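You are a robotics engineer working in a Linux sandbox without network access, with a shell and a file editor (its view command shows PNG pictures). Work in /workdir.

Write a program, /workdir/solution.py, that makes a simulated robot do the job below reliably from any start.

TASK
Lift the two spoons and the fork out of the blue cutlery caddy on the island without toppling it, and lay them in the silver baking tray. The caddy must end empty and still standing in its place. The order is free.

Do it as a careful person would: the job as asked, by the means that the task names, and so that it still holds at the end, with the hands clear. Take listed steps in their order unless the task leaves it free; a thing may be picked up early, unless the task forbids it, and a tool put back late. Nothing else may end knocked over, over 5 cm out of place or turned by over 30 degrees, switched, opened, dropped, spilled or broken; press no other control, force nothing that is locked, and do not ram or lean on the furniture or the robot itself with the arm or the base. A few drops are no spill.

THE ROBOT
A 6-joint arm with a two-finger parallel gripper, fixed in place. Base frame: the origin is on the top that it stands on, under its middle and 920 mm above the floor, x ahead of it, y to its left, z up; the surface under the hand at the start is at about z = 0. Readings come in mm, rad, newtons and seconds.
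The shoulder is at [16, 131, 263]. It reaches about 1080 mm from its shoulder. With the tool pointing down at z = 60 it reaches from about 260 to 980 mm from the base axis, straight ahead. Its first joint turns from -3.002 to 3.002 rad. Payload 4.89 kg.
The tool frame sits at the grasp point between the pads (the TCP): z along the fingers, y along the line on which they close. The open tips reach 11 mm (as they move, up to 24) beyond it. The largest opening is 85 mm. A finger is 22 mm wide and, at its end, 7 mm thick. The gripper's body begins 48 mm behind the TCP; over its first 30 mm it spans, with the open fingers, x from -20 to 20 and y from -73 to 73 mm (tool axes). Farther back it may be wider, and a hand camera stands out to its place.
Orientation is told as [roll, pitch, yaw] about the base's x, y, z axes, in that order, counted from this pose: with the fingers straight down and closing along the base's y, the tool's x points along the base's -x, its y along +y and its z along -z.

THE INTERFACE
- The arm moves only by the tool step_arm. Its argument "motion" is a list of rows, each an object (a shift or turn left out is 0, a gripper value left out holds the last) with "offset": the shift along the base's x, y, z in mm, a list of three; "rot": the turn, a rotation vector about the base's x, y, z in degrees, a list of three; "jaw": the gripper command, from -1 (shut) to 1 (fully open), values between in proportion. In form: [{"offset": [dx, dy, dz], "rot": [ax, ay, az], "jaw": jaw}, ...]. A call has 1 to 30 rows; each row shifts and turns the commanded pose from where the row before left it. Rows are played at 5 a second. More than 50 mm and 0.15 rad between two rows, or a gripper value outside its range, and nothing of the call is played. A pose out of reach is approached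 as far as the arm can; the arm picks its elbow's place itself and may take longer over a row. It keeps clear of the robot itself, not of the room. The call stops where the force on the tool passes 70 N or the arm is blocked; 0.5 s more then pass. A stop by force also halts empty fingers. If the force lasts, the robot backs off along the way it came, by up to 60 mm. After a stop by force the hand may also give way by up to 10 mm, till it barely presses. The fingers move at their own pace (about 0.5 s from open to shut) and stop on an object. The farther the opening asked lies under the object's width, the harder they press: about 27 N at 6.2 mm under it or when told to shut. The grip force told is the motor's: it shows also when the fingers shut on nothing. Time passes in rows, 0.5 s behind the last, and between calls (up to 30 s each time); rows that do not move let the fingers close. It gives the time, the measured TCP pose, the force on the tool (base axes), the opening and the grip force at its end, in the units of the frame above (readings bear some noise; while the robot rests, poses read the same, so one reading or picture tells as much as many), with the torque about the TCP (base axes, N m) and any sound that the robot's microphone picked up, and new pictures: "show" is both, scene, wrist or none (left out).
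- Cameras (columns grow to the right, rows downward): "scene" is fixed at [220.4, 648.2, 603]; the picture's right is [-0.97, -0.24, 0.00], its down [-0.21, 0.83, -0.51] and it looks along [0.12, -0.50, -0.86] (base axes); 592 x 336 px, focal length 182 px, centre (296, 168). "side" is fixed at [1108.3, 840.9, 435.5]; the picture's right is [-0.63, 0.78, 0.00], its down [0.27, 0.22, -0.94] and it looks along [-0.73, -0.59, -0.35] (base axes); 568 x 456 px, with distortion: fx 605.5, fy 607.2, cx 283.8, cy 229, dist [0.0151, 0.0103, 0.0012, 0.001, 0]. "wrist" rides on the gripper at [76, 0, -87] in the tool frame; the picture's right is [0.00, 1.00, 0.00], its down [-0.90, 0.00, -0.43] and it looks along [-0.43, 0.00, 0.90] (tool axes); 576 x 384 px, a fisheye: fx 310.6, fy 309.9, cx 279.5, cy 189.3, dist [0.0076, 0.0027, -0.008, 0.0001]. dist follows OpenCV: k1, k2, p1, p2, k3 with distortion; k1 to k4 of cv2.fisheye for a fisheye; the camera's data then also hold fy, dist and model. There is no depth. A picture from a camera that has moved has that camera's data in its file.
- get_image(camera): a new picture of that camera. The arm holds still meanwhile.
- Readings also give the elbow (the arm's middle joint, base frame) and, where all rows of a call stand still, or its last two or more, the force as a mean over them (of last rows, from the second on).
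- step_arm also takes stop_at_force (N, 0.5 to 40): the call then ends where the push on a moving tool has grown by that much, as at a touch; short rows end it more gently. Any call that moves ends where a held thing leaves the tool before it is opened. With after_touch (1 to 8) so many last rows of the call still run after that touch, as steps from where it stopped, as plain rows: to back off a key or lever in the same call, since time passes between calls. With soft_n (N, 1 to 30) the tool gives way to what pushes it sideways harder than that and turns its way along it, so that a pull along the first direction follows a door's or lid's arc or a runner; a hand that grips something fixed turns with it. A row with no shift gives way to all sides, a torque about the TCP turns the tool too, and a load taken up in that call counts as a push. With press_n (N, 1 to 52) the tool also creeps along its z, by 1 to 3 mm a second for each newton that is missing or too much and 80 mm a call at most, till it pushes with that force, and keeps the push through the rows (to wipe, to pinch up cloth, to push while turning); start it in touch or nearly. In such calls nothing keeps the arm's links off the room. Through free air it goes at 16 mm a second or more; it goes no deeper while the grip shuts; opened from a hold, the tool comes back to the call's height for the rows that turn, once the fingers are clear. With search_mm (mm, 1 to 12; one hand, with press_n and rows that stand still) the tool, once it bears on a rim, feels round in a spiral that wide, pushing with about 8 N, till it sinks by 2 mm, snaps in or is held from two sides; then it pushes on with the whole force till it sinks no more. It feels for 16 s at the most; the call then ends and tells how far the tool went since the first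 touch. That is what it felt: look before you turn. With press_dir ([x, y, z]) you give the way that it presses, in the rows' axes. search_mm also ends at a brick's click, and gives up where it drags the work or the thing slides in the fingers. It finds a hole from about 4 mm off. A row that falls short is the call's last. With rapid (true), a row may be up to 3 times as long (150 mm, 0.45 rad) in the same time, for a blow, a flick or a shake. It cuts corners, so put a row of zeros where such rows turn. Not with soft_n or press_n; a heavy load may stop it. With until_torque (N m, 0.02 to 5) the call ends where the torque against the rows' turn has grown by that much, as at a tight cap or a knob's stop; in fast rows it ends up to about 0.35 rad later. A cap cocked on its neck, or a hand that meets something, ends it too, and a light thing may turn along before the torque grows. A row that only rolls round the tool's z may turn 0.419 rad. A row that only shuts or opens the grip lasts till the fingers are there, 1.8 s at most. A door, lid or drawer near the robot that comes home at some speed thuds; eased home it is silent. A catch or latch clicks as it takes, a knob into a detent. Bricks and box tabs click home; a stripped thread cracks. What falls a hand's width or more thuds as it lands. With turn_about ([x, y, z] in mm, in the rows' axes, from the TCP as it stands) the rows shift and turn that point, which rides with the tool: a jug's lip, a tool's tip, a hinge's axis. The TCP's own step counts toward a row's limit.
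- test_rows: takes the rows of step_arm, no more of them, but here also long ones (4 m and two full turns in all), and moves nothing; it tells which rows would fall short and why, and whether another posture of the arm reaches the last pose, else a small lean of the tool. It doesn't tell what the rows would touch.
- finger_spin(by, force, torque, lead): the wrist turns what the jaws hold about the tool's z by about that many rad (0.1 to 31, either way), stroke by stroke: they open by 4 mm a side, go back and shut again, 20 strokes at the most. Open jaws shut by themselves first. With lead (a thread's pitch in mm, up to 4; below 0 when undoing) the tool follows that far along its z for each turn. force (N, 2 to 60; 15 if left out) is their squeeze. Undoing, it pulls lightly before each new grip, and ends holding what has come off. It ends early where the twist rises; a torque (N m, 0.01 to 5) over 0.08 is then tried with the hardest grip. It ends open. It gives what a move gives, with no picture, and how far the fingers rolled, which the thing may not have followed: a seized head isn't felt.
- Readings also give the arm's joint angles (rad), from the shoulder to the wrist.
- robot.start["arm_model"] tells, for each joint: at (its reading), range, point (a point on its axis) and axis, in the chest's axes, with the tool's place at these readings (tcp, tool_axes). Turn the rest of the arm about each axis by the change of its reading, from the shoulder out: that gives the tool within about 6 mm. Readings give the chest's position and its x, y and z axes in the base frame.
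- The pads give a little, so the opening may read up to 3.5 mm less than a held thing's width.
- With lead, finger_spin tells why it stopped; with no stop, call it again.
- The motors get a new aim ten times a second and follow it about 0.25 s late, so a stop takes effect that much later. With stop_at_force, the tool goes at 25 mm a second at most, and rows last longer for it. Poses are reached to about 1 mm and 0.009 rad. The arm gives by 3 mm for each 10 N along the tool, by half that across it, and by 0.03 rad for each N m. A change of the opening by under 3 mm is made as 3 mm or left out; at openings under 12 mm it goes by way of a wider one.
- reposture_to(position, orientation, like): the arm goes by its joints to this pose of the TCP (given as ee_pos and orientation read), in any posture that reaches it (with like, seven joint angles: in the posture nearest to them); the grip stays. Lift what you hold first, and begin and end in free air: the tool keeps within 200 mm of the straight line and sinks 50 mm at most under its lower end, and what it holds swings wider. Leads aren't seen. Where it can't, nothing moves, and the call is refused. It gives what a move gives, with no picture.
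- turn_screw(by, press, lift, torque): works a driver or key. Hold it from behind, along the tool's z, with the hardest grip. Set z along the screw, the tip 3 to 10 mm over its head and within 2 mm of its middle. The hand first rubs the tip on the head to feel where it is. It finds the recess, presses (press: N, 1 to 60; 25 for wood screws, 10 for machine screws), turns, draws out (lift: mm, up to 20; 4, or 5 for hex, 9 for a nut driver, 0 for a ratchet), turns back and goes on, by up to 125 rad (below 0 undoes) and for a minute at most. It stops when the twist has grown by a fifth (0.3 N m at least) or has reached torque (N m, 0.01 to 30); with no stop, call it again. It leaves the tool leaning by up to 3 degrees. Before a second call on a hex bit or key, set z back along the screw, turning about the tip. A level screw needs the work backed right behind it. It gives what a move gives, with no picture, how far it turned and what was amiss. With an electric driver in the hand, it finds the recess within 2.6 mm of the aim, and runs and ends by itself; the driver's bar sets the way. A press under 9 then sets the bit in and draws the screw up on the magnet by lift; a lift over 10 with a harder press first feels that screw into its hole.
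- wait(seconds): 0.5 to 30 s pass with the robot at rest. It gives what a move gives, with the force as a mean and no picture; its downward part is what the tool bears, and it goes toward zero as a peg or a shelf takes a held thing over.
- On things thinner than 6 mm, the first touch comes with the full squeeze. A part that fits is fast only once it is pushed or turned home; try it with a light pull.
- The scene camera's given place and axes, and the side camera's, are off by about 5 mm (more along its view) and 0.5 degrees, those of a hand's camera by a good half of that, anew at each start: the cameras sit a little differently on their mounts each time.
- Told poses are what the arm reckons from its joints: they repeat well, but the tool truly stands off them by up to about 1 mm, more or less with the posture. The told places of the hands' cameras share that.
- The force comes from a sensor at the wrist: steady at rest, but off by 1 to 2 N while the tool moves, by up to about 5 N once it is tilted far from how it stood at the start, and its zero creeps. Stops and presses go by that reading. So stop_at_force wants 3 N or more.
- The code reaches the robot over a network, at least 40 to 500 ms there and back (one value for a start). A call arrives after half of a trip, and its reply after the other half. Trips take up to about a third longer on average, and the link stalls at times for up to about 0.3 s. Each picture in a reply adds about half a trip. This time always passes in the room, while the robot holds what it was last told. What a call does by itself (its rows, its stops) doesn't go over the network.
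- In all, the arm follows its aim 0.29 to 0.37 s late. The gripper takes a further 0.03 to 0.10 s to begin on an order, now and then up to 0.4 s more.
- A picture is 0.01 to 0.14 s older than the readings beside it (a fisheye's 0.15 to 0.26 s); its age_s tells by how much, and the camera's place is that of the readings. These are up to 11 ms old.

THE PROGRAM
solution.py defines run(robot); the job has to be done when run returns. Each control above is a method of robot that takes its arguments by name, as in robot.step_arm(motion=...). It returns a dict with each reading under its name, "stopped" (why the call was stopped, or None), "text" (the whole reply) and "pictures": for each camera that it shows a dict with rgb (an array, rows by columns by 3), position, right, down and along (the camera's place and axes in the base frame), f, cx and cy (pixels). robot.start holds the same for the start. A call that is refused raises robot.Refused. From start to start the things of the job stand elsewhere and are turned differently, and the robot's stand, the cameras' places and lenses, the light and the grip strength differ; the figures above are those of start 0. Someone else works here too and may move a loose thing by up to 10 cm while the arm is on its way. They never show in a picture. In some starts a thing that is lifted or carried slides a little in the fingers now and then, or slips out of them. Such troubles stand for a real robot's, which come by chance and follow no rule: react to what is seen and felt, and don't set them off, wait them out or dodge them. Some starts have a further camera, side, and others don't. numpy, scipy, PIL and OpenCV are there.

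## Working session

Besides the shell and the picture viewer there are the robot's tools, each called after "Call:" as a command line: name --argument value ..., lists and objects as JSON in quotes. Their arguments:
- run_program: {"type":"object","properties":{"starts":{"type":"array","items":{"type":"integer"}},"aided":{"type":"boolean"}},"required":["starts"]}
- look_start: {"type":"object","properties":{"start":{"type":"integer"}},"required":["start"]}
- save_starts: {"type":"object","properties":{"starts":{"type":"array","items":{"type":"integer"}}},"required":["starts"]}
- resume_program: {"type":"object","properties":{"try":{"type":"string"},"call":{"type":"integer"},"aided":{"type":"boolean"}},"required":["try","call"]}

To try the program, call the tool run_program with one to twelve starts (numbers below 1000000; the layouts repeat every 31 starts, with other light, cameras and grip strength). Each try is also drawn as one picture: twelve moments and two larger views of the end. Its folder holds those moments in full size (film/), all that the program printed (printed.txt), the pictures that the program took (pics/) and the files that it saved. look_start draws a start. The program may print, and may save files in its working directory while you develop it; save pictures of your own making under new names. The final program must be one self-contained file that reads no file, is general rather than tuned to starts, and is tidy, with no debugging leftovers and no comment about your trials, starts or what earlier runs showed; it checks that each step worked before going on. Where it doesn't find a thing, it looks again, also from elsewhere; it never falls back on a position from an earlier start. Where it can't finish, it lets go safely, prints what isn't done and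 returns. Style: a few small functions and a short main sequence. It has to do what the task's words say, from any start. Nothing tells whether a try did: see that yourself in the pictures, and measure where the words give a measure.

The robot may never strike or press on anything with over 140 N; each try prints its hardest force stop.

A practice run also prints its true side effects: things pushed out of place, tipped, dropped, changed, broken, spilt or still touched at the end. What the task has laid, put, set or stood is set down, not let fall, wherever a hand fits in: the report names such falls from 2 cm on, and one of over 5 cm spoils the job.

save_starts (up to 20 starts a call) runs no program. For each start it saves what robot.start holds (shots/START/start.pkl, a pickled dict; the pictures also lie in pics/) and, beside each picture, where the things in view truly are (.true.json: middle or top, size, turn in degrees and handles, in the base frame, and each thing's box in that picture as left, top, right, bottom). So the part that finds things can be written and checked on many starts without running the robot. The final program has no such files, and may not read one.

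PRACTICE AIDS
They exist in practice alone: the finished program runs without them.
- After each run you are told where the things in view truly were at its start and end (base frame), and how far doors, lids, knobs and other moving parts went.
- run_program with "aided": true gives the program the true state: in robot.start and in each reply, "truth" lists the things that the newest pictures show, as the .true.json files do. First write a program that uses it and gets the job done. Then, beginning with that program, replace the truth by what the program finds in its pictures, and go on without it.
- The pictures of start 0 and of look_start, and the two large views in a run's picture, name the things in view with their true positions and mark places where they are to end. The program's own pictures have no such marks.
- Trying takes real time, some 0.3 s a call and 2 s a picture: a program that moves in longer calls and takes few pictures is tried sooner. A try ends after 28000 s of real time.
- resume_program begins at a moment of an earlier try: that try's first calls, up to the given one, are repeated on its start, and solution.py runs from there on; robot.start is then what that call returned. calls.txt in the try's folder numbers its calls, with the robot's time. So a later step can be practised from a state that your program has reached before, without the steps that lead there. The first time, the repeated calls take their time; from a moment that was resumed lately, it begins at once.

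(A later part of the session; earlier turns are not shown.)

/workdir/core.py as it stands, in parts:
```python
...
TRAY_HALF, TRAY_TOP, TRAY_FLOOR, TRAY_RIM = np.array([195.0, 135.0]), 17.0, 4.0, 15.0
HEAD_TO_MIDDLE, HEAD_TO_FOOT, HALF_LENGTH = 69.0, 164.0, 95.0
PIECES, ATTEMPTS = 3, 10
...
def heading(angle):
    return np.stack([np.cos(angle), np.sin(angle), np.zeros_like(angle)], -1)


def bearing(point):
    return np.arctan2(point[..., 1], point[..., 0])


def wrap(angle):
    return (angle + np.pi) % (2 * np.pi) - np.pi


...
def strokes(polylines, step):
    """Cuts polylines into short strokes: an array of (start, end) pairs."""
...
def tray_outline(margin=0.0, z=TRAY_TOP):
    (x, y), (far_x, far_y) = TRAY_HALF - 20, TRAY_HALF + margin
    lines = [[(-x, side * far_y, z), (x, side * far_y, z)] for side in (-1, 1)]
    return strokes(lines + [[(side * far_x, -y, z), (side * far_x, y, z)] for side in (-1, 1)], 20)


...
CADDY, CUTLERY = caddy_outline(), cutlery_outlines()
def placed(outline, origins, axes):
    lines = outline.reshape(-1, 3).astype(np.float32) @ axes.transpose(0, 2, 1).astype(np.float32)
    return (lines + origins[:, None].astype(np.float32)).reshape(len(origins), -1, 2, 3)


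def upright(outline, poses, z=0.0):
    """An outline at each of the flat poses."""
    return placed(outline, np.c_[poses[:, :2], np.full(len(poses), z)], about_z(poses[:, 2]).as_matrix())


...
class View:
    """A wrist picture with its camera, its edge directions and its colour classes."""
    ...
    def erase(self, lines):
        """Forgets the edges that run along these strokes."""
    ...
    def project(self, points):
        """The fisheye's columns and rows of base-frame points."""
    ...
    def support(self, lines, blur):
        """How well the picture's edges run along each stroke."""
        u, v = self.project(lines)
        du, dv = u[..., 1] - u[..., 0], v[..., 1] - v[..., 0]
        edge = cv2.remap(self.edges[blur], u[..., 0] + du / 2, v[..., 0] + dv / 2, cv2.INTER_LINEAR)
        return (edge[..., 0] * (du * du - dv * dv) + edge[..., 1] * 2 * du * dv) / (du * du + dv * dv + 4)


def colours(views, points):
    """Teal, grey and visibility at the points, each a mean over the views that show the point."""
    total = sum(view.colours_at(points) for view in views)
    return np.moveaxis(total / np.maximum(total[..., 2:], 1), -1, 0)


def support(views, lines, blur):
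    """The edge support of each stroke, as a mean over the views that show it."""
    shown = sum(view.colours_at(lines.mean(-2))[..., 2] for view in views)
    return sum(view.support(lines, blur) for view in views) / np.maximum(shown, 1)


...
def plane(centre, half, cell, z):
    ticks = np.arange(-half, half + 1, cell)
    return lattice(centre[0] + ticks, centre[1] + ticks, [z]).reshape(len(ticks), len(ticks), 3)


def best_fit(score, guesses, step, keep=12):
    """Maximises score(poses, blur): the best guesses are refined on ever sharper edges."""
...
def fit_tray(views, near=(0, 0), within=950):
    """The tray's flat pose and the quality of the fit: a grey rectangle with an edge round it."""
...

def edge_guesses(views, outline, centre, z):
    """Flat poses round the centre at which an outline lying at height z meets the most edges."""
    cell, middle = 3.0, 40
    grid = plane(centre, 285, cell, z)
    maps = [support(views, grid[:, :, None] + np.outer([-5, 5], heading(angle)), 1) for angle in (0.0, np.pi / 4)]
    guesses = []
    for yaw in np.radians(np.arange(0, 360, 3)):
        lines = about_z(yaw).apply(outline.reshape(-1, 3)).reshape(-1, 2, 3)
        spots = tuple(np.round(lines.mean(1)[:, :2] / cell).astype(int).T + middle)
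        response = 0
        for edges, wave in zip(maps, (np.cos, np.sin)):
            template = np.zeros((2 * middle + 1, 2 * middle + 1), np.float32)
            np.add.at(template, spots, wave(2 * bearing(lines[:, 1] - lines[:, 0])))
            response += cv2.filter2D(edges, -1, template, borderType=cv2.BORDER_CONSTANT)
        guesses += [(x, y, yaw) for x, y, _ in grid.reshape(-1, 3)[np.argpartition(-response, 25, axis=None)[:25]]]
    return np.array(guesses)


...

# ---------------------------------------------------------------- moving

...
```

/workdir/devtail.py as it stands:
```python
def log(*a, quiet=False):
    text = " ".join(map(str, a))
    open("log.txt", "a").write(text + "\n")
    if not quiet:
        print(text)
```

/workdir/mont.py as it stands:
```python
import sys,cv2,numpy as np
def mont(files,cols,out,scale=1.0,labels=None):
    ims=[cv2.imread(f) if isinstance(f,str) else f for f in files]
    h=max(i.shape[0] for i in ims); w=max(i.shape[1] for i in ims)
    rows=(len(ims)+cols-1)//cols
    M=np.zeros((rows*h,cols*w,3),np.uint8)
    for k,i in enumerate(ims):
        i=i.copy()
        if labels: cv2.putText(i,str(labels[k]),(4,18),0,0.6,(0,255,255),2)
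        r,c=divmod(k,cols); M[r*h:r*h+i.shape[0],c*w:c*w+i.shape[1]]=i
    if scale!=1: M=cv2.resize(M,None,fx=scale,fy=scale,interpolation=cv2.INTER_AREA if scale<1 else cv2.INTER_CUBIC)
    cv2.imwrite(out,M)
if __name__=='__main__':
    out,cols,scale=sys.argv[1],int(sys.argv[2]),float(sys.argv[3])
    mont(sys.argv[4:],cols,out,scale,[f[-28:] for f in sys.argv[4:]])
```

Call:
run_program --starts '[0,5,8,9,12,14,16,20,22,25]' --aided true

```text
start 0: the program ran to its end; ended at 191 s after 131 calls; force stops 0; side effects: fork was dropped, not set down; spoon was dropped, not set down; spoon was dropped, not set down; spoon was let fall 24 cm into its place; spoon was let fall 19 cm into its place; fork was let fall 18 cm into its place; picture: runs/008_start0/film.png
truly, at the start (base frame, mm): spoon middle [646.0, 352.0, 101.0], turned 93.0 degrees; baking tray middle [360.0, 466.0, 9.0], turned -6.0 degrees; spoon middle [650.0, 291.0, 93.0], turned 93.0 degrees; fork middle [708.0, 260.0, 100.0], turned -88.0 degrees; cutlery caddy middle [677.0, 305.0, 74.0], turned -177.0 degrees; mug middle [357.0, 68.0, 49.0], turned 135.0 degrees
truly, at the end (base frame, mm): spoon middle [609.0, 392.0, 13.0], turned -5.0 degrees; baking tray middle [360.0, 466.0, 9.0], turned -6.0 degrees; spoon middle [528.0, 451.0, 18.0], turned 19.0 degrees; fork middle [664.0, 259.0, 96.0], turned 7.0 degrees; cutlery caddy middle [677.0, 306.0, 74.0], turned -177.0 degrees
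survey [6.768e+02 3.058e+02 1.000e-01] 0.68 [360.5 466.9   3. ] 0.94
caddy [6.779e+02 3.061e+02 1.000e-01] [-1.3 -0.3  0.2] 0.85
standing [0.68, 0.52, 0.71, 0.19]
survey [677.3 304.4   0. ] 0.71 [361.  465.5   3. ] 0.88
[array([500.4, 447. , 289.2]), array([589.6, 343.2, 317. ]), array([464.5, 468.6, 265.4])]

start 5: the program ran to its end; ended at 220 s after 131 calls; force stops 0; side effects: spoon was dropped, not set down; spoon was dropped, not set down; fork was dropped, not set down; spoon was let fall 25 cm into its place; spoon was let fall 22 cm into its place; fork was let fall 19 cm into its place; picture: runs/008_start5/film.png
truly, at the start (base frame, mm): spoon middle [619.0, 216.0, 101.0], turned 93.0 degrees; baking tray middle [132.0, 385.0, 9.0], turned -103.0 degrees; spoon middle [622.0, 154.0, 93.0], turned 93.0 degrees; fork middle [681.0, 123.0, 100.0], turned -88.0 degrees; cutlery caddy middle [650.0, 169.0, 74.0], turned -177.0 degrees; island top near drawer middle [270.0, 476.0, -130.0], slid to 0.0 (shut 0.0, open 390.0)
truly, at the end (base frame, mm): spoon middle [453.0, 343.0, 4.0], turned 22.0 degrees; baking tray middle [132.0, 385.0, 9.0], turned -103.0 degrees; spoon middle [294.0, 335.0, 14.0], turned 39.0 degrees; fork middle [553.0, 94.0, 2.0], turned -76.0 degrees; cutlery caddy middle [650.0, 170.0, 74.0], turned -177.0 degrees; island top near drawer middle [270.0, 476.0, -130.0], slid to 0.0 (shut 0.0, open 390.0)
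truly, parts that move: island top near drawer slides from 0 (shut) to 390 (open) mm: 0 at the start, 0 to 0 on the way, 0 at the end
survey [645.7 167.    0. ] 0.52 [132.1 384.6   1.3] 0.88
caddy [650.  169.5   0. ] [-0.   2.9 -7.3] 0.82
standing [0.71, 0.55, 0.77, 0.2]
survey [650.1 168.8   0. ] 0.69 [131.1 385.4   1.3] 0.86
[array([331.5, 368.6, 294.6]), array([471.6, 240.5, 319.8]), array([222. , 425.1, 263.4])]

start 8: the program ran to its end; ended at 231 s after 131 calls; force stops 0; side effects: spoon was dropped, not set down; fork was dropped, not set down; spoon was dropped, not set down; spoon was let fall 25 cm into its place; spoon was let fall 20 cm into its place; fork was let fall 21 cm into its place; picture: runs/008_start8/film.png
truly, at the start (base frame, mm): spoon middle [649.0, 316.0, 101.0], turned 93.0 degrees; baking tray middle [110.0, 380.0, 9.0], turned -23.0 degrees; spoon middle [652.0, 254.0, 93.0], turned 93.0 degrees; fork middle [710.0, 223.0, 100.0], turned -88.0 degrees; cutlery caddy middle [680.0, 269.0, 74.0], turned -177.0 degrees
truly, at the end (base frame, mm): spoon middle [451.0, 299.0, 3.0], turned -49.0 degrees; baking tray middle [110.0, 380.0, 9.0], turned -23.0 degrees; spoon middle [335.0, 336.0, 15.0], turned -17.0 degrees; fork middle [545.0, 177.0, 2.0], turned -78.0 degrees; cutlery caddy middle [679.0, 271.0, 74.0], turned -178.0 degrees
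survey [677.8 266.6   0. ] 0.6 [112.3 379.2   2.7] 0.96
caddy [6.795e+02 2.699e+02 1.000e-01] [ 2.2  2.2 -5.1] 0.84
standing [0.71, 0.56, 0.77, 0.19]
survey [677.6 268.6   0. ] 0.74 [110.1 380.9   2.7] 0.97
[array([333.8, 362. , 287.2]), array([505.2, 269.6, 321.1]), array([255. , 370.9, 264.9])]

start 9: the program ran to its end; ended at 194 s after 132 calls; force stops 0; side effects: spoon was dropped, not set down; fork was dropped, not set down; spoon was dropped, not set down; spoon was let fall 24 cm into its place; spoon was let fall 22 cm into its place; fork was let fall 17 cm into its place; picture: runs/008_start9/film.png
truly, at the start (base frame, mm): spoon middle [610.0, 459.0, 101.0], turned 93.0 degrees; baking tray middle [226.0, 514.0, 9.0], turned 24.0 degrees; spoon middle [614.0, 397.0, 93.0], turned 93.0 degrees; fork middle [672.0, 366.0, 100.0], turned -88.0 degrees; cutlery caddy middle [641.0, 412.0, 74.0], turned -177.0 degrees; mug middle [321.0, 174.0, 49.0], turned 135.0 degrees; island top near drawer middle [306.0, 511.0, -130.0], slid to 0.0 (shut 0.0, open 390.0)
truly, at the end (base frame, mm): spoon middle [522.0, 505.0, 12.0], turned 13.0 degrees; baking tray middle [226.0, 514.0, 9.0], turned 24.0 degrees; spoon middle [402.0, 562.0, 21.0], turned 32.0 degrees; fork middle [593.0, 371.0, 97.0], turned -92.0 degrees; cutlery caddy middle [641.0, 413.0, 74.0], turned -177.0 degrees; island top near drawer middle [306.0, 511.0, -130.0], slid to 0.0 (shut 0.0, open 390.0); mug middle [321.0, 174.0, 49.0], turned 135.0 degrees
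truly, parts that move: island top near drawer slides from 0 (shut) to 390 (open) mm: 0 at the start, 0 to 0 on the way, 0 at the end
survey [646.7 407.5   0. ] 0.51 [2.292e+02 5.116e+02 4.000e-01] 0.92
caddy [6.415e+02 4.119e+02 1.000e-01] [ 2.1 -1.3  4.3] 0.86
standing [0.73, 0.49, 0.81, 0.23]
survey [642.3 408.2   0. ] 0.7 [2.281e+02 5.118e+02 4.000e-01] 0.91
[array([402.7, 530.2, 294.9]), array([514.3, 432.4, 320.5]), array([329.6, 551.6, 265.5])]

start 12: the program ran to its end; ended at 178 s after 118 calls; force stops 0; side effects: fork was dropped, not set down; spoon was dropped, not set down; spoon was let fall 25 cm into its place; fork was let fall 19 cm into its place; picture: runs/008_start12/film.png
truly, at the start (base frame, mm): spoon middle [610.0, 349.0, 101.0], turned 93.0 degrees; baking tray middle [272.0, 566.0, 9.0], turned -109.0 degrees; spoon middle [614.0, 287.0, 93.0], turned 93.0 degrees; fork middle [672.0, 256.0, 100.0], turned -88.0 degrees; cutlery caddy middle [641.0, 302.0, 74.0], turned -177.0 degrees; mug middle [321.0, 64.0, 49.0], turned 135.0 degrees
truly, at the end (base frame, mm): spoon middle [537.0, 467.0, 3.0], turned 14.0 degrees; baking tray middle [272.0, 566.0, 9.0], turned -109.0 degrees; spoon middle [628.0, 295.0, 96.0], turned 11.0 degrees; fork middle [627.0, 272.0, 94.0], turned 37.0 degrees; cutlery caddy middle [641.0, 302.0, 74.0], turned -177.0 degrees
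survey [6.441e+02 3.002e+02 1.000e-01] 0.58 [276.1 565.5   1.2] 0.82
caddy [6.419e+02 3.021e+02 1.000e-01] [ 1.2 -2.  -4.7] 0.81
standing [0.73, 0.55, 0.71, 0.17]
pick failed
survey [641.7 300.5   0. ] 0.63 [272.6 564.9   1.2] 0.93
[array([415. , 534.6, 291.6]), array([538.2, 377.2, 324. ])]

start 14: the program ran to its end; ended at 230 s after 133 calls; force stops 0; side effects: spoon was dropped, not set down; fork was dropped, not set down; spoon was dropped, not set down; spoon was let fall 24 cm into its place; spoon was let fall 20 cm into its place; fork was let fall 26 cm into its place; picture: runs/008_start14/film.png
truly, at the start (base frame, mm): spoon middle [537.0, 533.0, 101.0], turned 93.0 degrees; baking tray middle [31.0, 450.0, 9.0], turned -147.0 degrees; spoon middle [540.0, 471.0, 93.0], turned 93.0 degrees; fork middle [599.0, 440.0, 100.0], turned -88.0 degrees; cutlery caddy middle [568.0, 486.0, 74.0], turned -177.0 degrees; mug middle [247.0, 248.0, 49.0], turned 135.0 degrees
truly, at the end (base frame, mm): spoon middle [414.0, 577.0, 4.0], turned 22.0 degrees; baking tray middle [31.0, 450.0, 9.0], turned -147.0 degrees; spoon middle [251.0, 528.0, 15.0], turned -7.0 degrees; fork middle [508.0, 366.0, 2.0], turned -49.0 degrees; cutlery caddy middle [568.0, 486.0, 74.0], turned -177.0 degrees; mug middle [247.0, 248.0, 49.0], turned 135.0 degrees
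survey [566.4 480.4   0. ] 0.55 [ 31.4 445.6   0.6] 0.95
caddy [5.675e+02 4.855e+02 1.000e-01] [ 0.7  2.4 -2.7] 0.85
standing [0.68, 0.5, 0.75, 0.22]
survey [5.659e+02 4.822e+02 1.000e-01] 0.77 [ 30.3 448.    0.6] 0.93
[array([229.5, 519.4, 290. ]), array([394.5, 453.5, 321.8]), array([140.6, 512.1, 264.8])]

start 16: the program ran to its end; ended at 220 s after 131 calls; force stops 0; side effects: fork was dropped, not set down; spoon was dropped, not set down; spoon was dropped, not set down; spoon was let fall 23 cm into its place; spoon was let fall 20 cm into its place; fork was let fall 18 cm into its place; picture: runs/008_start16/film.png
truly, at the start (base frame, mm): spoon middle [616.0, -235.0, 101.0], turned 48.0 degrees; baking tray middle [294.0, 150.0, 9.0], turned -102.0 degrees; spoon middle [575.0, -281.0, 93.0], turned 48.0 degrees; fork middle [594.0, -344.0, 100.0], turned -133.0 degrees; cutlery caddy middle [605.0, -290.0, 74.0], turned 138.0 degrees; mug middle [210.0, -231.0, 49.0], turned 90.0 degrees
truly, at the end (base frame, mm): spoon middle [406.0, 14.0, 18.0], turned 16.0 degrees; baking tray middle [294.0, 150.0, 9.0], turned -102.0 degrees; spoon middle [369.0, 43.0, 18.0], turned 12.0 degrees; fork middle [554.0, -194.0, 2.0], turned 19.0 degrees; cutlery caddy middle [606.0, -289.0, 74.0], turned 138.0 degrees; island top far drawer middle [130.0, 196.0, -130.0], slid to 0.0 (shut 0.0, open 390.0)
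truly, parts that move: island top near drawer slides from 0 (shut) to 390 (open) mm: 0 at the start, 0 to 0 on the way, 0 at the end; island top far drawer slides from 0 (shut) to 390 (open) mm: 0 at the start, 0 to 0 on the way, 0 at the end
survey [ 600.6 -289.2    2.4] 0.54 [293.2 147.8   1.4] 0.82
caddy [ 604.8 -289.2    2.4] [ 1.6  3.1 -7.7] 0.85
standing [0.23, 0.75, 0.57, 0.7]
survey [ 602.5 -290.6    2.4] 0.8 [293.7 150.5   1.4] 0.87
[array([424.6,  62.5, 291.4]), array([ 480.5, -144.5,  323.3]), array([365.1, 148.8, 266.1])]

start 20: the program ran to its end; ended at 195 s after 131 calls; force stops 0; side effects: spoon was dropped, not set down; spoon was dropped, not set down; spoon was let fall 25 cm into its place; spoon was let fall 23 cm into its place; picture: runs/008_start20/film.png
truly, at the start (base frame, mm): spoon middle [605.0, 202.0, 101.0], turned 93.0 degrees; baking tray middle [182.0, 388.0, 9.0], turned 78.0 degrees; spoon middle [608.0, 140.0, 93.0], turned 93.0 degrees; fork middle [667.0, 109.0, 100.0], turned -88.0 degrees; cutlery caddy middle [636.0, 155.0, 74.0], turned -177.0 degrees; mug middle [315.0, -83.0, 49.0], turned 135.0 degrees
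truly, at the end (base frame, mm): spoon middle [487.0, 355.0, 4.0], turned 17.0 degrees; baking tray middle [182.0, 388.0, 9.0], turned 78.0 degrees; spoon middle [277.0, 392.0, 8.0], turned 84.0 degrees; fork middle [478.0, 155.0, 2.0], turned -39.0 degrees; cutlery caddy middle [636.0, 155.0, 74.0], turned -177.0 degrees
survey [636.2 148.    0. ] 0.52 [182.7 385.4   1.4] 0.95
caddy [635.  155.6   0. ] [2.6 1.  1.9] 0.84
standing [0.71, 0.52, 0.79, 0.22]
survey [635.6 149.7   0. ] 0.69 [182.2 387.6   1.4] 0.97
[array([359.4, 362.2, 295.2]), array([468.1, 243.9, 316.5]), array([262.8, 422.3, 264.1])]

start 22: the program ran to its end; ended at 209 s after 131 calls; force stops 0; side effects: spoon was dropped, not set down; fork was dropped, not set down; spoon was dropped, not set down; spoon was let fall 22 cm into its place; spoon was let fall 23 cm into its place; picture: runs/008_start22/film.png
truly, at the start (base frame, mm): spoon middle [687.0, -35.0, 101.0], turned 48.0 degrees; baking tray middle [287.0, 288.0, 9.0], turned 16.0 degrees; spoon middle [646.0, -81.0, 93.0], turned 48.0 degrees; fork middle [665.0, -144.0, 100.0], turned -133.0 degrees; cutlery caddy middle [676.0, -90.0, 74.0], turned 138.0 degrees; mug middle [281.0, -31.0, 49.0], turned 90.0 degrees
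truly, at the end (base frame, mm): spoon middle [545.0, 108.0, 4.0], turned -39.0 degrees; baking tray middle [287.0, 288.0, 9.0], turned 16.0 degrees; spoon middle [370.0, 255.0, 14.0], turned 81.0 degrees; fork middle [606.0, 41.0, 9.0], turned 40.0 degrees; cutlery caddy middle [676.0, -90.0, 74.0], turned 138.0 degrees; mug middle [281.0, -31.0, 49.0], turned 90.0 degrees
survey [675.8 -91.7   2.4] 0.55 [291.  284.8   0.3] 0.95
caddy [676.3 -89.5   2.4] [ 4.3 -1.2  1.2] 0.89
standing [0.21, 0.74, 0.57, 0.75]
survey [675.1 -88.7   2.4] 0.77 [286.4 286.7   0.3] 0.99
[array([470.6, 205.8, 291.8]), array([525.4,  42.2, 318.2]), array([414.1, 263.6, 269.4])]

start 25: the program ran to its end; ended at 229 s after 132 calls; force stops 0; side effects: fork was dropped, not set down; spoon was dropped, not set down; spoon was dropped, not set down; spoon was let fall 25 cm into its place; spoon was let fall 23 cm into its place; fork was let fall 25 cm into its place; picture: runs/008_start25/film.png
truly, at the start (base frame, mm): spoon middle [635.0, 434.0, 101.0], turned 93.0 degrees; baking tray middle [82.0, 448.0, 9.0], turned 147.0 degrees; spoon middle [638.0, 373.0, 93.0], turned 93.0 degrees; fork middle [697.0, 342.0, 100.0], turned -88.0 degrees; cutlery caddy middle [666.0, 388.0, 74.0], turned -177.0 degrees; mug middle [345.0, 150.0, 49.0], turned 135.0 degrees
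truly, at the end (base frame, mm): spoon middle [322.0, 429.0, 3.0], turned 68.0 degrees; baking tray middle [82.0, 448.0, 9.0], turned 147.0 degrees; spoon middle [242.0, 392.0, 19.0], turned 127.0 degrees; fork middle [545.0, 444.0, 2.0], turned 63.0 degrees; cutlery caddy middle [666.0, 388.0, 74.0], turned -177.0 degrees; island top near drawer middle [270.0, 546.0, -130.0], slid to 0.0 (shut 0.0, open 390.0)
truly, parts that move: island top near drawer slides from 0 (shut) to 390 (open) mm: 0 at the start, 0 to 0 on the way, 0 at the end
survey [6.650e+02 3.854e+02 1.000e-01] 0.56 [ 81.5 445.9   2.6] 0.81
caddy [6.662e+02 3.880e+02 1.000e-01] [1.4 1.8 3.2] 0.86
standing [0.71, 0.53, 0.73, 0.2]
survey [664.7 387.5   0. ] 0.75 [ 82.9 448.5   2.6] 0.83
[array([265.9, 474.7, 297.3]), array([445.3, 383.9, 322.2]), array([141.5, 483.5, 270.1])]
```

```bash
cd /workdir; ls runs; python3 - <<'E'
import glob,pickle,cv2
from mont import mont
ims=[];lab=[]
for f in sorted(glob.glob('runs/008_*/shots.pkl')):
    S=pickle.load(open(f,'rb'))[0]
    rs=[r for t,r in S if t=='spot0']
    ims.append(cv2.cvtColor(rs[1]['pictures']['wrist']['rgb'],cv2.COLOR_RGB2BGR)); lab.append(f[9:-10])
    if len(ims) in (4,6):
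        rs=[r for t,r in S if t=='spot1']
        ims.append(cv2.cvtColor(rs[0]['pictures']['wrist']['rgb'],cv2.COLOR_RGB2BGR)); lab.append(f[9:-10])
mont(ims,3,'v/a.png',1.0,lab)
E
```

```text
003_start0
004_start0
005_start1
005_start10
005_start11
005_start13
005_start16
005_start18
005_start2
005_start24
005_start29
005_start3
005_start5
005_start7
006_start29
007_start18
007_start29
007_start7
008_start0
008_start12
008_start14
008_start16
008_start20
008_start22
008_start25
008_start5
008_start8
008_start9
```

View /workdir/v/a.png

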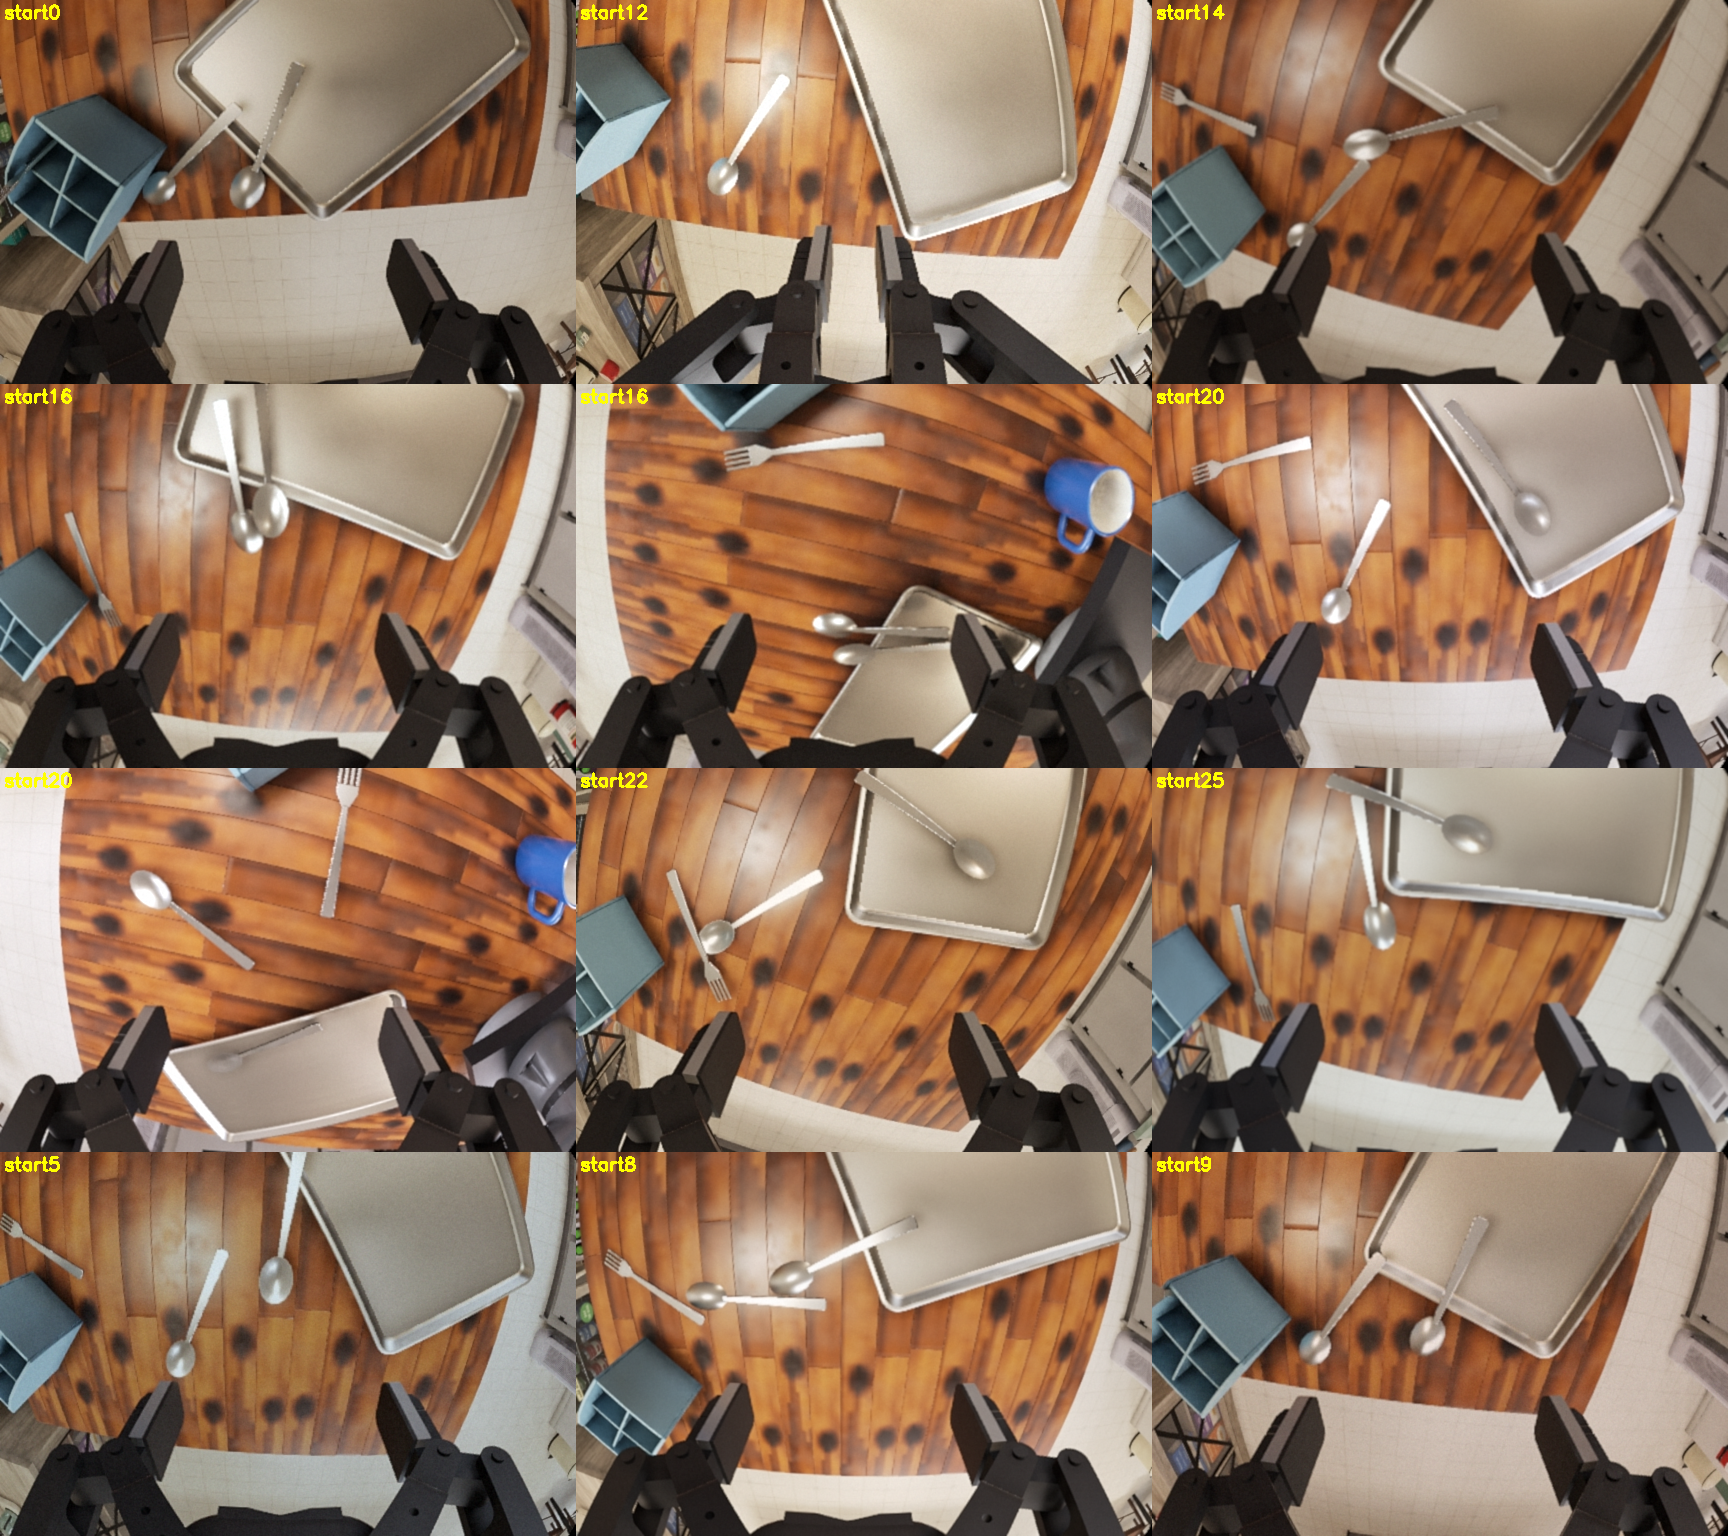

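```bash
cd /workdir; python3 - <<'E'
s=open('core.py').read()
a=s.index('def edge_guesses'); b=s.index('# ---------------------------------------------------------------- moving')
s=s[:a]+'''def flat_guesses(views, outline, centre, z):
    """Flat poses round the centre at which an outline lying at height z meets the most edges of grey things."""
    cell, middle = 3.0, 40
    grid = plane(centre, 285, cell, z)
    near_grey = cv2.dilate(np.clip(colours(views, grid)[1] + 0.7, 0, 1), np.ones((3, 3)))
    maps = [near_grey * support(views, grid[:, :, None] + np.outer([-5, 5], heading(angle)), 1) for angle in (0.0, np.pi / 4)]
    guesses = []
    for yaw in np.radians(np.arange(0, 360, 3)):
        lines = upright(outline, np.array([[0, 0, yaw]]))[0]
        spots = tuple(np.round(lines.mean(1)[:, :2] / cell).astype(int).T + middle)
        response = 0
        for edges, wave in zip(maps, (np.cos, np.sin)):
            template = np.zeros((2 * middle + 1, 2 * middle + 1), np.float32)
            np.add.at(template, spots, wave(2 * bearing(lines[:, 1] - lines[:, 0])))
            response += cv2.filter2D(edges, -1, template, borderType=cv2.BORDER_CONSTANT)
        guesses += [(x, y, yaw) for x, y, _ in grid.reshape(-1, 3)[np.argpartition(-response, 20, axis=None)[:20]]]
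    return np.array(guesses)


def lying_frames(poses):
    """Middles and axes of lying pieces, from poses (x, y, yaw, z, slope)."""
    return poses[:, [0, 1, 3]], Rotation.from_euler("ZY", poses[:, [2, 4]] * [1, -1]).as_matrix()


def fit_lying(views, kind, centre):
    """Pose, outline and quality of one kind of cutlery lying round the centre."""
    outline = CUTLERY[kind] * [1, 1, 0] + [HEAD_TO_MIDDLE, 0, 0]
    head = CUTLERY[kind][:, 0, 0] > -36
    beyond = strokes([[(-100, y, 0), (-145, y, 0)] for y in (-8, 8)] + [[(100, y, 0), (130, y, 0)] for y in (-12, -4, 4, 12)], 15)
    body = strokes([[(-90, 0, 0), (60, 0, 0)]], 15)

    def score(poses, blur):
        frames = lying_frames(poses)
        edges = support(views, placed(outline, *frames), blur)
        parts = np.c_[edges[:, head].mean(1), edges[:, ~head].mean(1)]
        running_on = np.maximum(support(views, placed(beyond, *frames), blur), 0).mean(1)
        grey = colours(views, placed(body, *frames).mean(2))[1].mean(1)
        sunk = np.maximum(abs(poses[:, 4]) * HALF_LENGTH - poses[:, 3], 0)
        return (parts.mean(1) + parts.min(1)) / 2 - 0.5 * running_on - 0.2 * (1 - grey) - 0.02 * sunk

    flat = np.concatenate([np.c_[guesses, np.full(len(guesses), z)] for z in (5, 17) for guesses in [flat_guesses(views, outline, centre, z)]])
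    pose, quality = best_fit(score, np.c_[flat, np.zeros(len(flat))], [2.5, 2.5, 0.025, 4, 0.06], keep=40)
    return pose, placed(outline, *lying_frames(pose[None]))[0], quality


def find_lying(views, tray, centre):
    """The poses of the pieces that lie round the centre."""
    rim = [tray_outline(-inset, TRAY_TOP - min(inset, 13)) for inset in np.arange(-2, 21, 3.0)]
    lines, found = upright(np.concatenate(rim), tray[None])[0], []
    while len(found) < PIECES:
        for view in views:
            view.erase(lines)
        pose, lines, quality = max((fit_lying(views, kind, centre) for kind in CUTLERY), key=lambda fit: fit[2])
        log("lying", np.round(pose, 1), round(float(quality), 2))
        if quality < 0.3:
            break
        found.append(pose)
    return np.reshape(found, (-1, 5))


'''+s[b:]
open('core.py','w').write(s)
E
cat > t5.py <<'E'
import sys,glob,pickle,time
import core
from core import *
cv2.setNumThreads(1)
core.log=lambda *a,**k:None
def ev(name,rs,err,tray,centre):
    T={}
    P=[]
    for r in rs:
        for t in r['truth']:
            if t['name'] in('spoon','fork') and t['centre'] not in [p['centre'] for p in P] and t['centre'][2]<60: P.append(t)
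    V=[View(r['pictures']['wrist'],r['width'],err) for r in rs]
    if tray is None: tray=fit_tray(V)[0]
    if centre is None: centre=tray
    rim=[tray_outline(-inset, TRAY_TOP - min(inset, 13)) for inset in np.arange(-2, 21, 3.0)]
    lines=upright(np.concatenate(rim), tray[None])[0]; o=name; t0=time.time(); left=list(P)
    for n in range(4):
        for v in V: v.erase(lines)
        p,lines,q,k=max([(*fit_lying(V,k,centre),k) for k in CUTLERY],key=lambda f:f[2])
        t=min(P,key=lambda t:np.linalg.norm(t['centre'][:2]-p[:2])); e=np.array(t['centre'])-p[[0,1,3]]
        if np.linalg.norm(e)>25 or t not in left: o+=f" | FALSE {q:.2f} {np.round(p[:2])}"; break
        left.remove(t)
        o+=f" | {k[0]}/{t['name'][0]} {q:.2f} a{e@heading(p[2]):.0f} l{e@heading(p[2]+np.pi/2):.1f} z{e[2]:.0f} y{np.degrees(wrap(2*(p[2]-np.radians(t['yaw'])))/2):.0f}"
    print(o,'MISSED',[(t['name'][0],round(np.linalg.norm(t['centre'][:2]-centre[:2]))) for t in left],round(time.time()-t0),flush=True)
if sys.argv[1]=='a':
  for f in sorted(glob.glob('runs/005_*/shots.pkl')):
    if '29' in f: continue
    S=pickle.load(open(f,'rb')); ev(f[9:-10],[r for t,r in S if t=='tray'],np.zeros(3),None,None)
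else:
  for f in sorted(glob.glob('runs/008_*/shots.pkl')):
    S,err,caddy,tray=pickle.load(open(f,'rb'))
    for tag in sys.argv[2:]:
        rs=[r for t,r in S if t==tag]
        if rs: ev(f[9:-10]+tag,rs,err,tray,np.array(rs[0]['ee_pos']))
E
export OMP_NUM_THREADS=1 OPENBLAS_NUM_THREADS=1; (python3 t5.py a > o1.txt 2>&1; python3 t5.py b tray >> o1.txt 2>&1) & python3 t5.py b spot0 spot1 > o2.txt 2>&1; wait; cat o1.txt o2.txt
```

```text
start1 | s/s 0.70 a-3 l1.0 z0 y0 | s/s 0.62 a-2 l-0.5 z4 y1 | f/f 0.51 a12 l0.9 z14 y0 | FALSE 0.51 [-42. 605.] MISSED [] 12
start10 | s/s 0.77 a2 l-0.5 z5 y-1 | s/s 0.71 a-1 l-0.5 z5 y0 | f/f 0.63 a-0 l-0.1 z4 y-0 | FALSE 0.58 [-30. 548.] MISSED [] 12
start11 | s/s 0.53 a-3 l3.0 z2 y4 | s/s 0.51 a-3 l4.0 z8 y-1 | f/f 0.46 a-1 l-4.2 z5 y-2 | FALSE 0.39 [ 92. -44.] MISSED [] 13
start13 | s/s 0.61 a-0 l-1.9 z-0 y2 | f/f 0.61 a-2 l-4.6 z-17 y-0 | s/s 0.52 a-3 l-1.6 z0 y-1 | FALSE 0.39 [138. 595.] MISSED [] 13
start16 | s/s 0.66 a-2 l-0.9 z8 y0 | f/f 0.66 a2 l-0.4 z5 y1 | s/s 0.64 a0 l-0.9 z6 y-1 | FALSE 0.45 [133. 404.] MISSED [] 14
start18 | f/f 0.67 a4 l0.8 z-4 y1 | s/s 0.63 a1 l-1.5 z-10 y0 | FALSE 0.27 [  81. -606.] MISSED [('s', 50)] 9
start2 | s/s 0.82 a-2 l-1.8 z7 y0 | s/s 0.80 a-3 l-0.2 z7 y-0 | f/f 0.73 a-1 l-1.2 z6 y1 | FALSE 0.41 [-34. 640.] MISSED [] 12
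start24 | f/f 0.62 a0 l0.8 z6 y-1 | s/s 0.60 a0 l1.0 z9 y1 | s/s 0.55 a-4 l0.7 z7 y1 | FALSE 0.49 [689. -53.] MISSED [] 13
start3 | s/s 0.59 a-5 l-1.1 z-2 y-0 | s/s 0.59 a5 l0.9 z-6 y-0 | f/f 0.58 a4 l5.1 z7 y1 | FALSE 0.49 [138. 691.] MISSED [] 12
start5 | s/s 0.77 a-1 l-0.4 z4 y-0 | s/s 0.75 a-1 l-0.7 z7 y-1 | f/f 0.74 a-1 l-0.9 z6 y-0 | FALSE 0.53 [-137.  516.] MISSED [] 13
start7 | s/s 0.77 a-1 l-0.4 z-2 y-0 | f/f 0.67 a2 l-1.8 z-0 y1 | s/s 0.60 a-1 l-0.7 z-3 y1 | FALSE 0.29 [329. 646.] MISSED [] 13
start0tray | s/s 0.71 a-2 l-0.0 z2 y1 | FALSE 0.53 [ 66. 710.] MISSED [('s', 258)] 7
start12tray | FALSE 0.85 [520. 469.] MISSED [('s', 282)] 3
start14tray | FALSE 0.91 [-146.  746.] MISSED [('s', 405), ('s', 235), ('f', 485)] 4
start16tray | s/s 0.69 a-1 l0.9 z0 y0 | f/s 0.49 a-1 l-4.3 z4 y-5 | FALSE 0.44 [134. 403.] MISSED [('f', 431)] 10
start20tray | s/s 0.77 a-0 l-1.3 z-2 y-1 | FALSE 0.29 [407. 332.] MISSED [('s', 306), ('f', 376)] 6
start22tray | s/s 0.85 a-1 l-0.6 z-1 y0 | s/s 0.74 a6 l1.2 z-13 y2 | FALSE 0.41 [578.  35.] MISSED [('f', 403)] 10
start25tray | s/s 0.94 a-1 l1.1 z-1 y1 | s/s 0.76 a-2 l-0.1 z-1 y1 | FALSE 0.74 [-55. 746.] MISSED [('f', 462)] 10
start5tray | s/s 0.82 a-3 l0.2 z-0 y-1 | FALSE 0.30 [-52. 447.] MISSED [('s', 325), ('f', 513)] 6
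start8tray | s/s 0.62 a2 l-0.4 z0 y-0 | FALSE 0.32 [-130.  437.] MISSED [('s', 350), ('f', 480)] 6
start9tray | FALSE 0.79 [-58. 666.] MISSED [('s', 294), ('s', 181)] 3
start0spot0 | s/s 0.81 a-2 l-0.2 z-1 y1 | s/s 0.66 a-0 l-0.7 z0 y-0 | FALSE 0.44 [710. 239.] MISSED [] 9
start0spot1 | s/s 0.82 a-2 l-0.2 z-0 y0 | f/s 0.46 a-13 l-0.4 z-5 y-1 | FALSE 0.44 [756. 124.] MISSED [] 9
start12spot0 | s/s 0.89 a-0 l0.7 z0 y0 | FALSE 0.33 [586. 262.] MISSED [] 6
start12spot1 | s/s 0.91 a-1 l0.2 z-1 y0 | FALSE 0.51 [737.  95.] MISSED [] 6
start14spot0 | s/s 0.95 a-4 l0.8 z0 y-0 | s/s 0.89 a-2 l0.1 z-1 y-0 | f/f 0.51 a5 l-0.4 z-0 y3 | FALSE 0.38 [ 25. 663.] MISSED [] 12
start14spot1 | s/s 0.96 a-1 l0.1 z1 y0 | s/s 0.97 a-1 l-0.2 z1 y0 | f/f 0.90 a0 l0.2 z-1 y-1 | FALSE 0.50 [656. 497.] MISSED [] 13
start16spot0 | s/s 0.79 a1 l0.0 z-1 y1 | s/s 0.68 a0 l-0.1 z1 y0 | FALSE 0.47 [ 496. -203.] MISSED [('f', 287)] 10
start16spot1 | f/f 1.02 a1 l-0.1 z0 y0 | s/s 0.70 a-0 l-1.2 z1 y-1 | FALSE 0.50 [ 348. -404.] MISSED [('s', 218)] 9
start20spot0 | s/s 0.99 a-1 l1.0 z1 y-1 | f/f 0.72 a-1 l2.0 z2 y-0 | s/s 0.65 a-2 l-1.1 z1 y1 | FALSE 0.31 [575. 152.] MISSED [] 12
start20spot1 | s/s 0.98 a-1 l-0.8 z0 y-0 | f/f 0.97 a2 l0.8 z2 y-0 | FALSE 0.64 [718. -49.] MISSED [('s', 242)] 9
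start22spot0 | f/f 0.85 a-0 l0.2 z1 y1 | s/s 0.83 a-1 l-3.1 z5 y0 | s/s 0.75 a-2 l-0.4 z1 y0 | FALSE 0.25 [379. 254.] MISSED [] 13
start22spot1 | f/f 1.09 a0 l-0.4 z1 y0 | s/s 0.78 a0 l-1.2 z2 y1 | FALSE 0.62 [ 579. -205.] MISSED [('s', 264)] 10
start25spot0 | s/s 0.93 a-1 l0.4 z0 y0 | s/s 0.87 a-2 l0.1 z1 y0 | f/f 0.46 a13 l-1.3 z0 y2 | FALSE 0.40 [138. 722.] MISSED [] 13
start25spot1 | f/f 1.04 a-0 l0.1 z-3 y0 | s/s 0.94 a-1 l-0.5 z0 y-0 | s/s 0.78 a-2 l-2.1 z4 y-0 | FALSE 0.37 [689. 403.] MISSED [] 13
start5spot0 | s/s 1.01 a-1 l-0.4 z0 y-1 | s/s 0.95 a-2 l0.3 z0 y0 | f/f 0.49 a-2 l-2.6 z-3 y5 | FALSE 0.30 [593. 131.] MISSED [] 13
start5spot1 | s/s 0.95 a-2 l-1.5 z1 y-0 | f/f 0.93 a-2 l0.5 z2 y-0 | s/s 0.85 a-1 l-2.5 z2 y-1 | FALSE 0.63 [725. -57.] MISSED [] 13
start8spot0 | f/f 0.84 a-2 l-1.3 z1 y0 | s/s 0.81 a0 l-0.7 z0 y0 | s/s 0.71 a1 l-0.8 z1 y-0 | FALSE 0.28 [599. 595.] MISSED [] 13
start8spot1 | f/f 1.02 a1 l-0.3 z-3 y0 | s/s 0.85 a-0 l-0.8 z1 y0 | s/s 0.82 a-0 l-0.9 z1 y-0 | FALSE 0.62 [743.  -5.] MISSED [] 13
start9spot0 | s/s 0.76 a1 l1.2 z-1 y-0 | s/s 0.60 a1 l-4.0 z20 y-3 | FALSE 0.39 [211. 703.] MISSED [] 9
start9spot1 | s/s 0.79 a-1 l0.6 z0 y-0 | s/s 0.64 a1 l1.3 z-1 y-3 | FALSE 0.33 [803. 477.] MISSED [] 9
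```

```bash
cd /workdir; cat > t6.py <<'E'
import pickle,core,cv2
from core import *
from mont import mont
ims=[]
for st,tag,xy in ((14,'tray',(-146,746)),(20,'spot1',(718,-49)),(22,'spot1',(579,-205)),(16,'tray',(134,403))):
    S,err,caddy,tray=pickle.load(open(f'runs/008_start{st}/shots.pkl','rb'))
    for r in [r for t,r in S if t==tag]:
        v=View(r['pictures']['wrist'],r['width'],err); im=cv2.cvtColor(v.camera['rgb'],cv2.COLOR_RGB2BGR)
        u,w=v.project(np.array([[*xy,5.]])); cv2.circle(im,(int(u[0]),int(w[0])),14,(0,255,0),1); ims.append(im)
mont(ims,3,'v/a.png')
E
python3 t6.py
```

```text
(no output)
```

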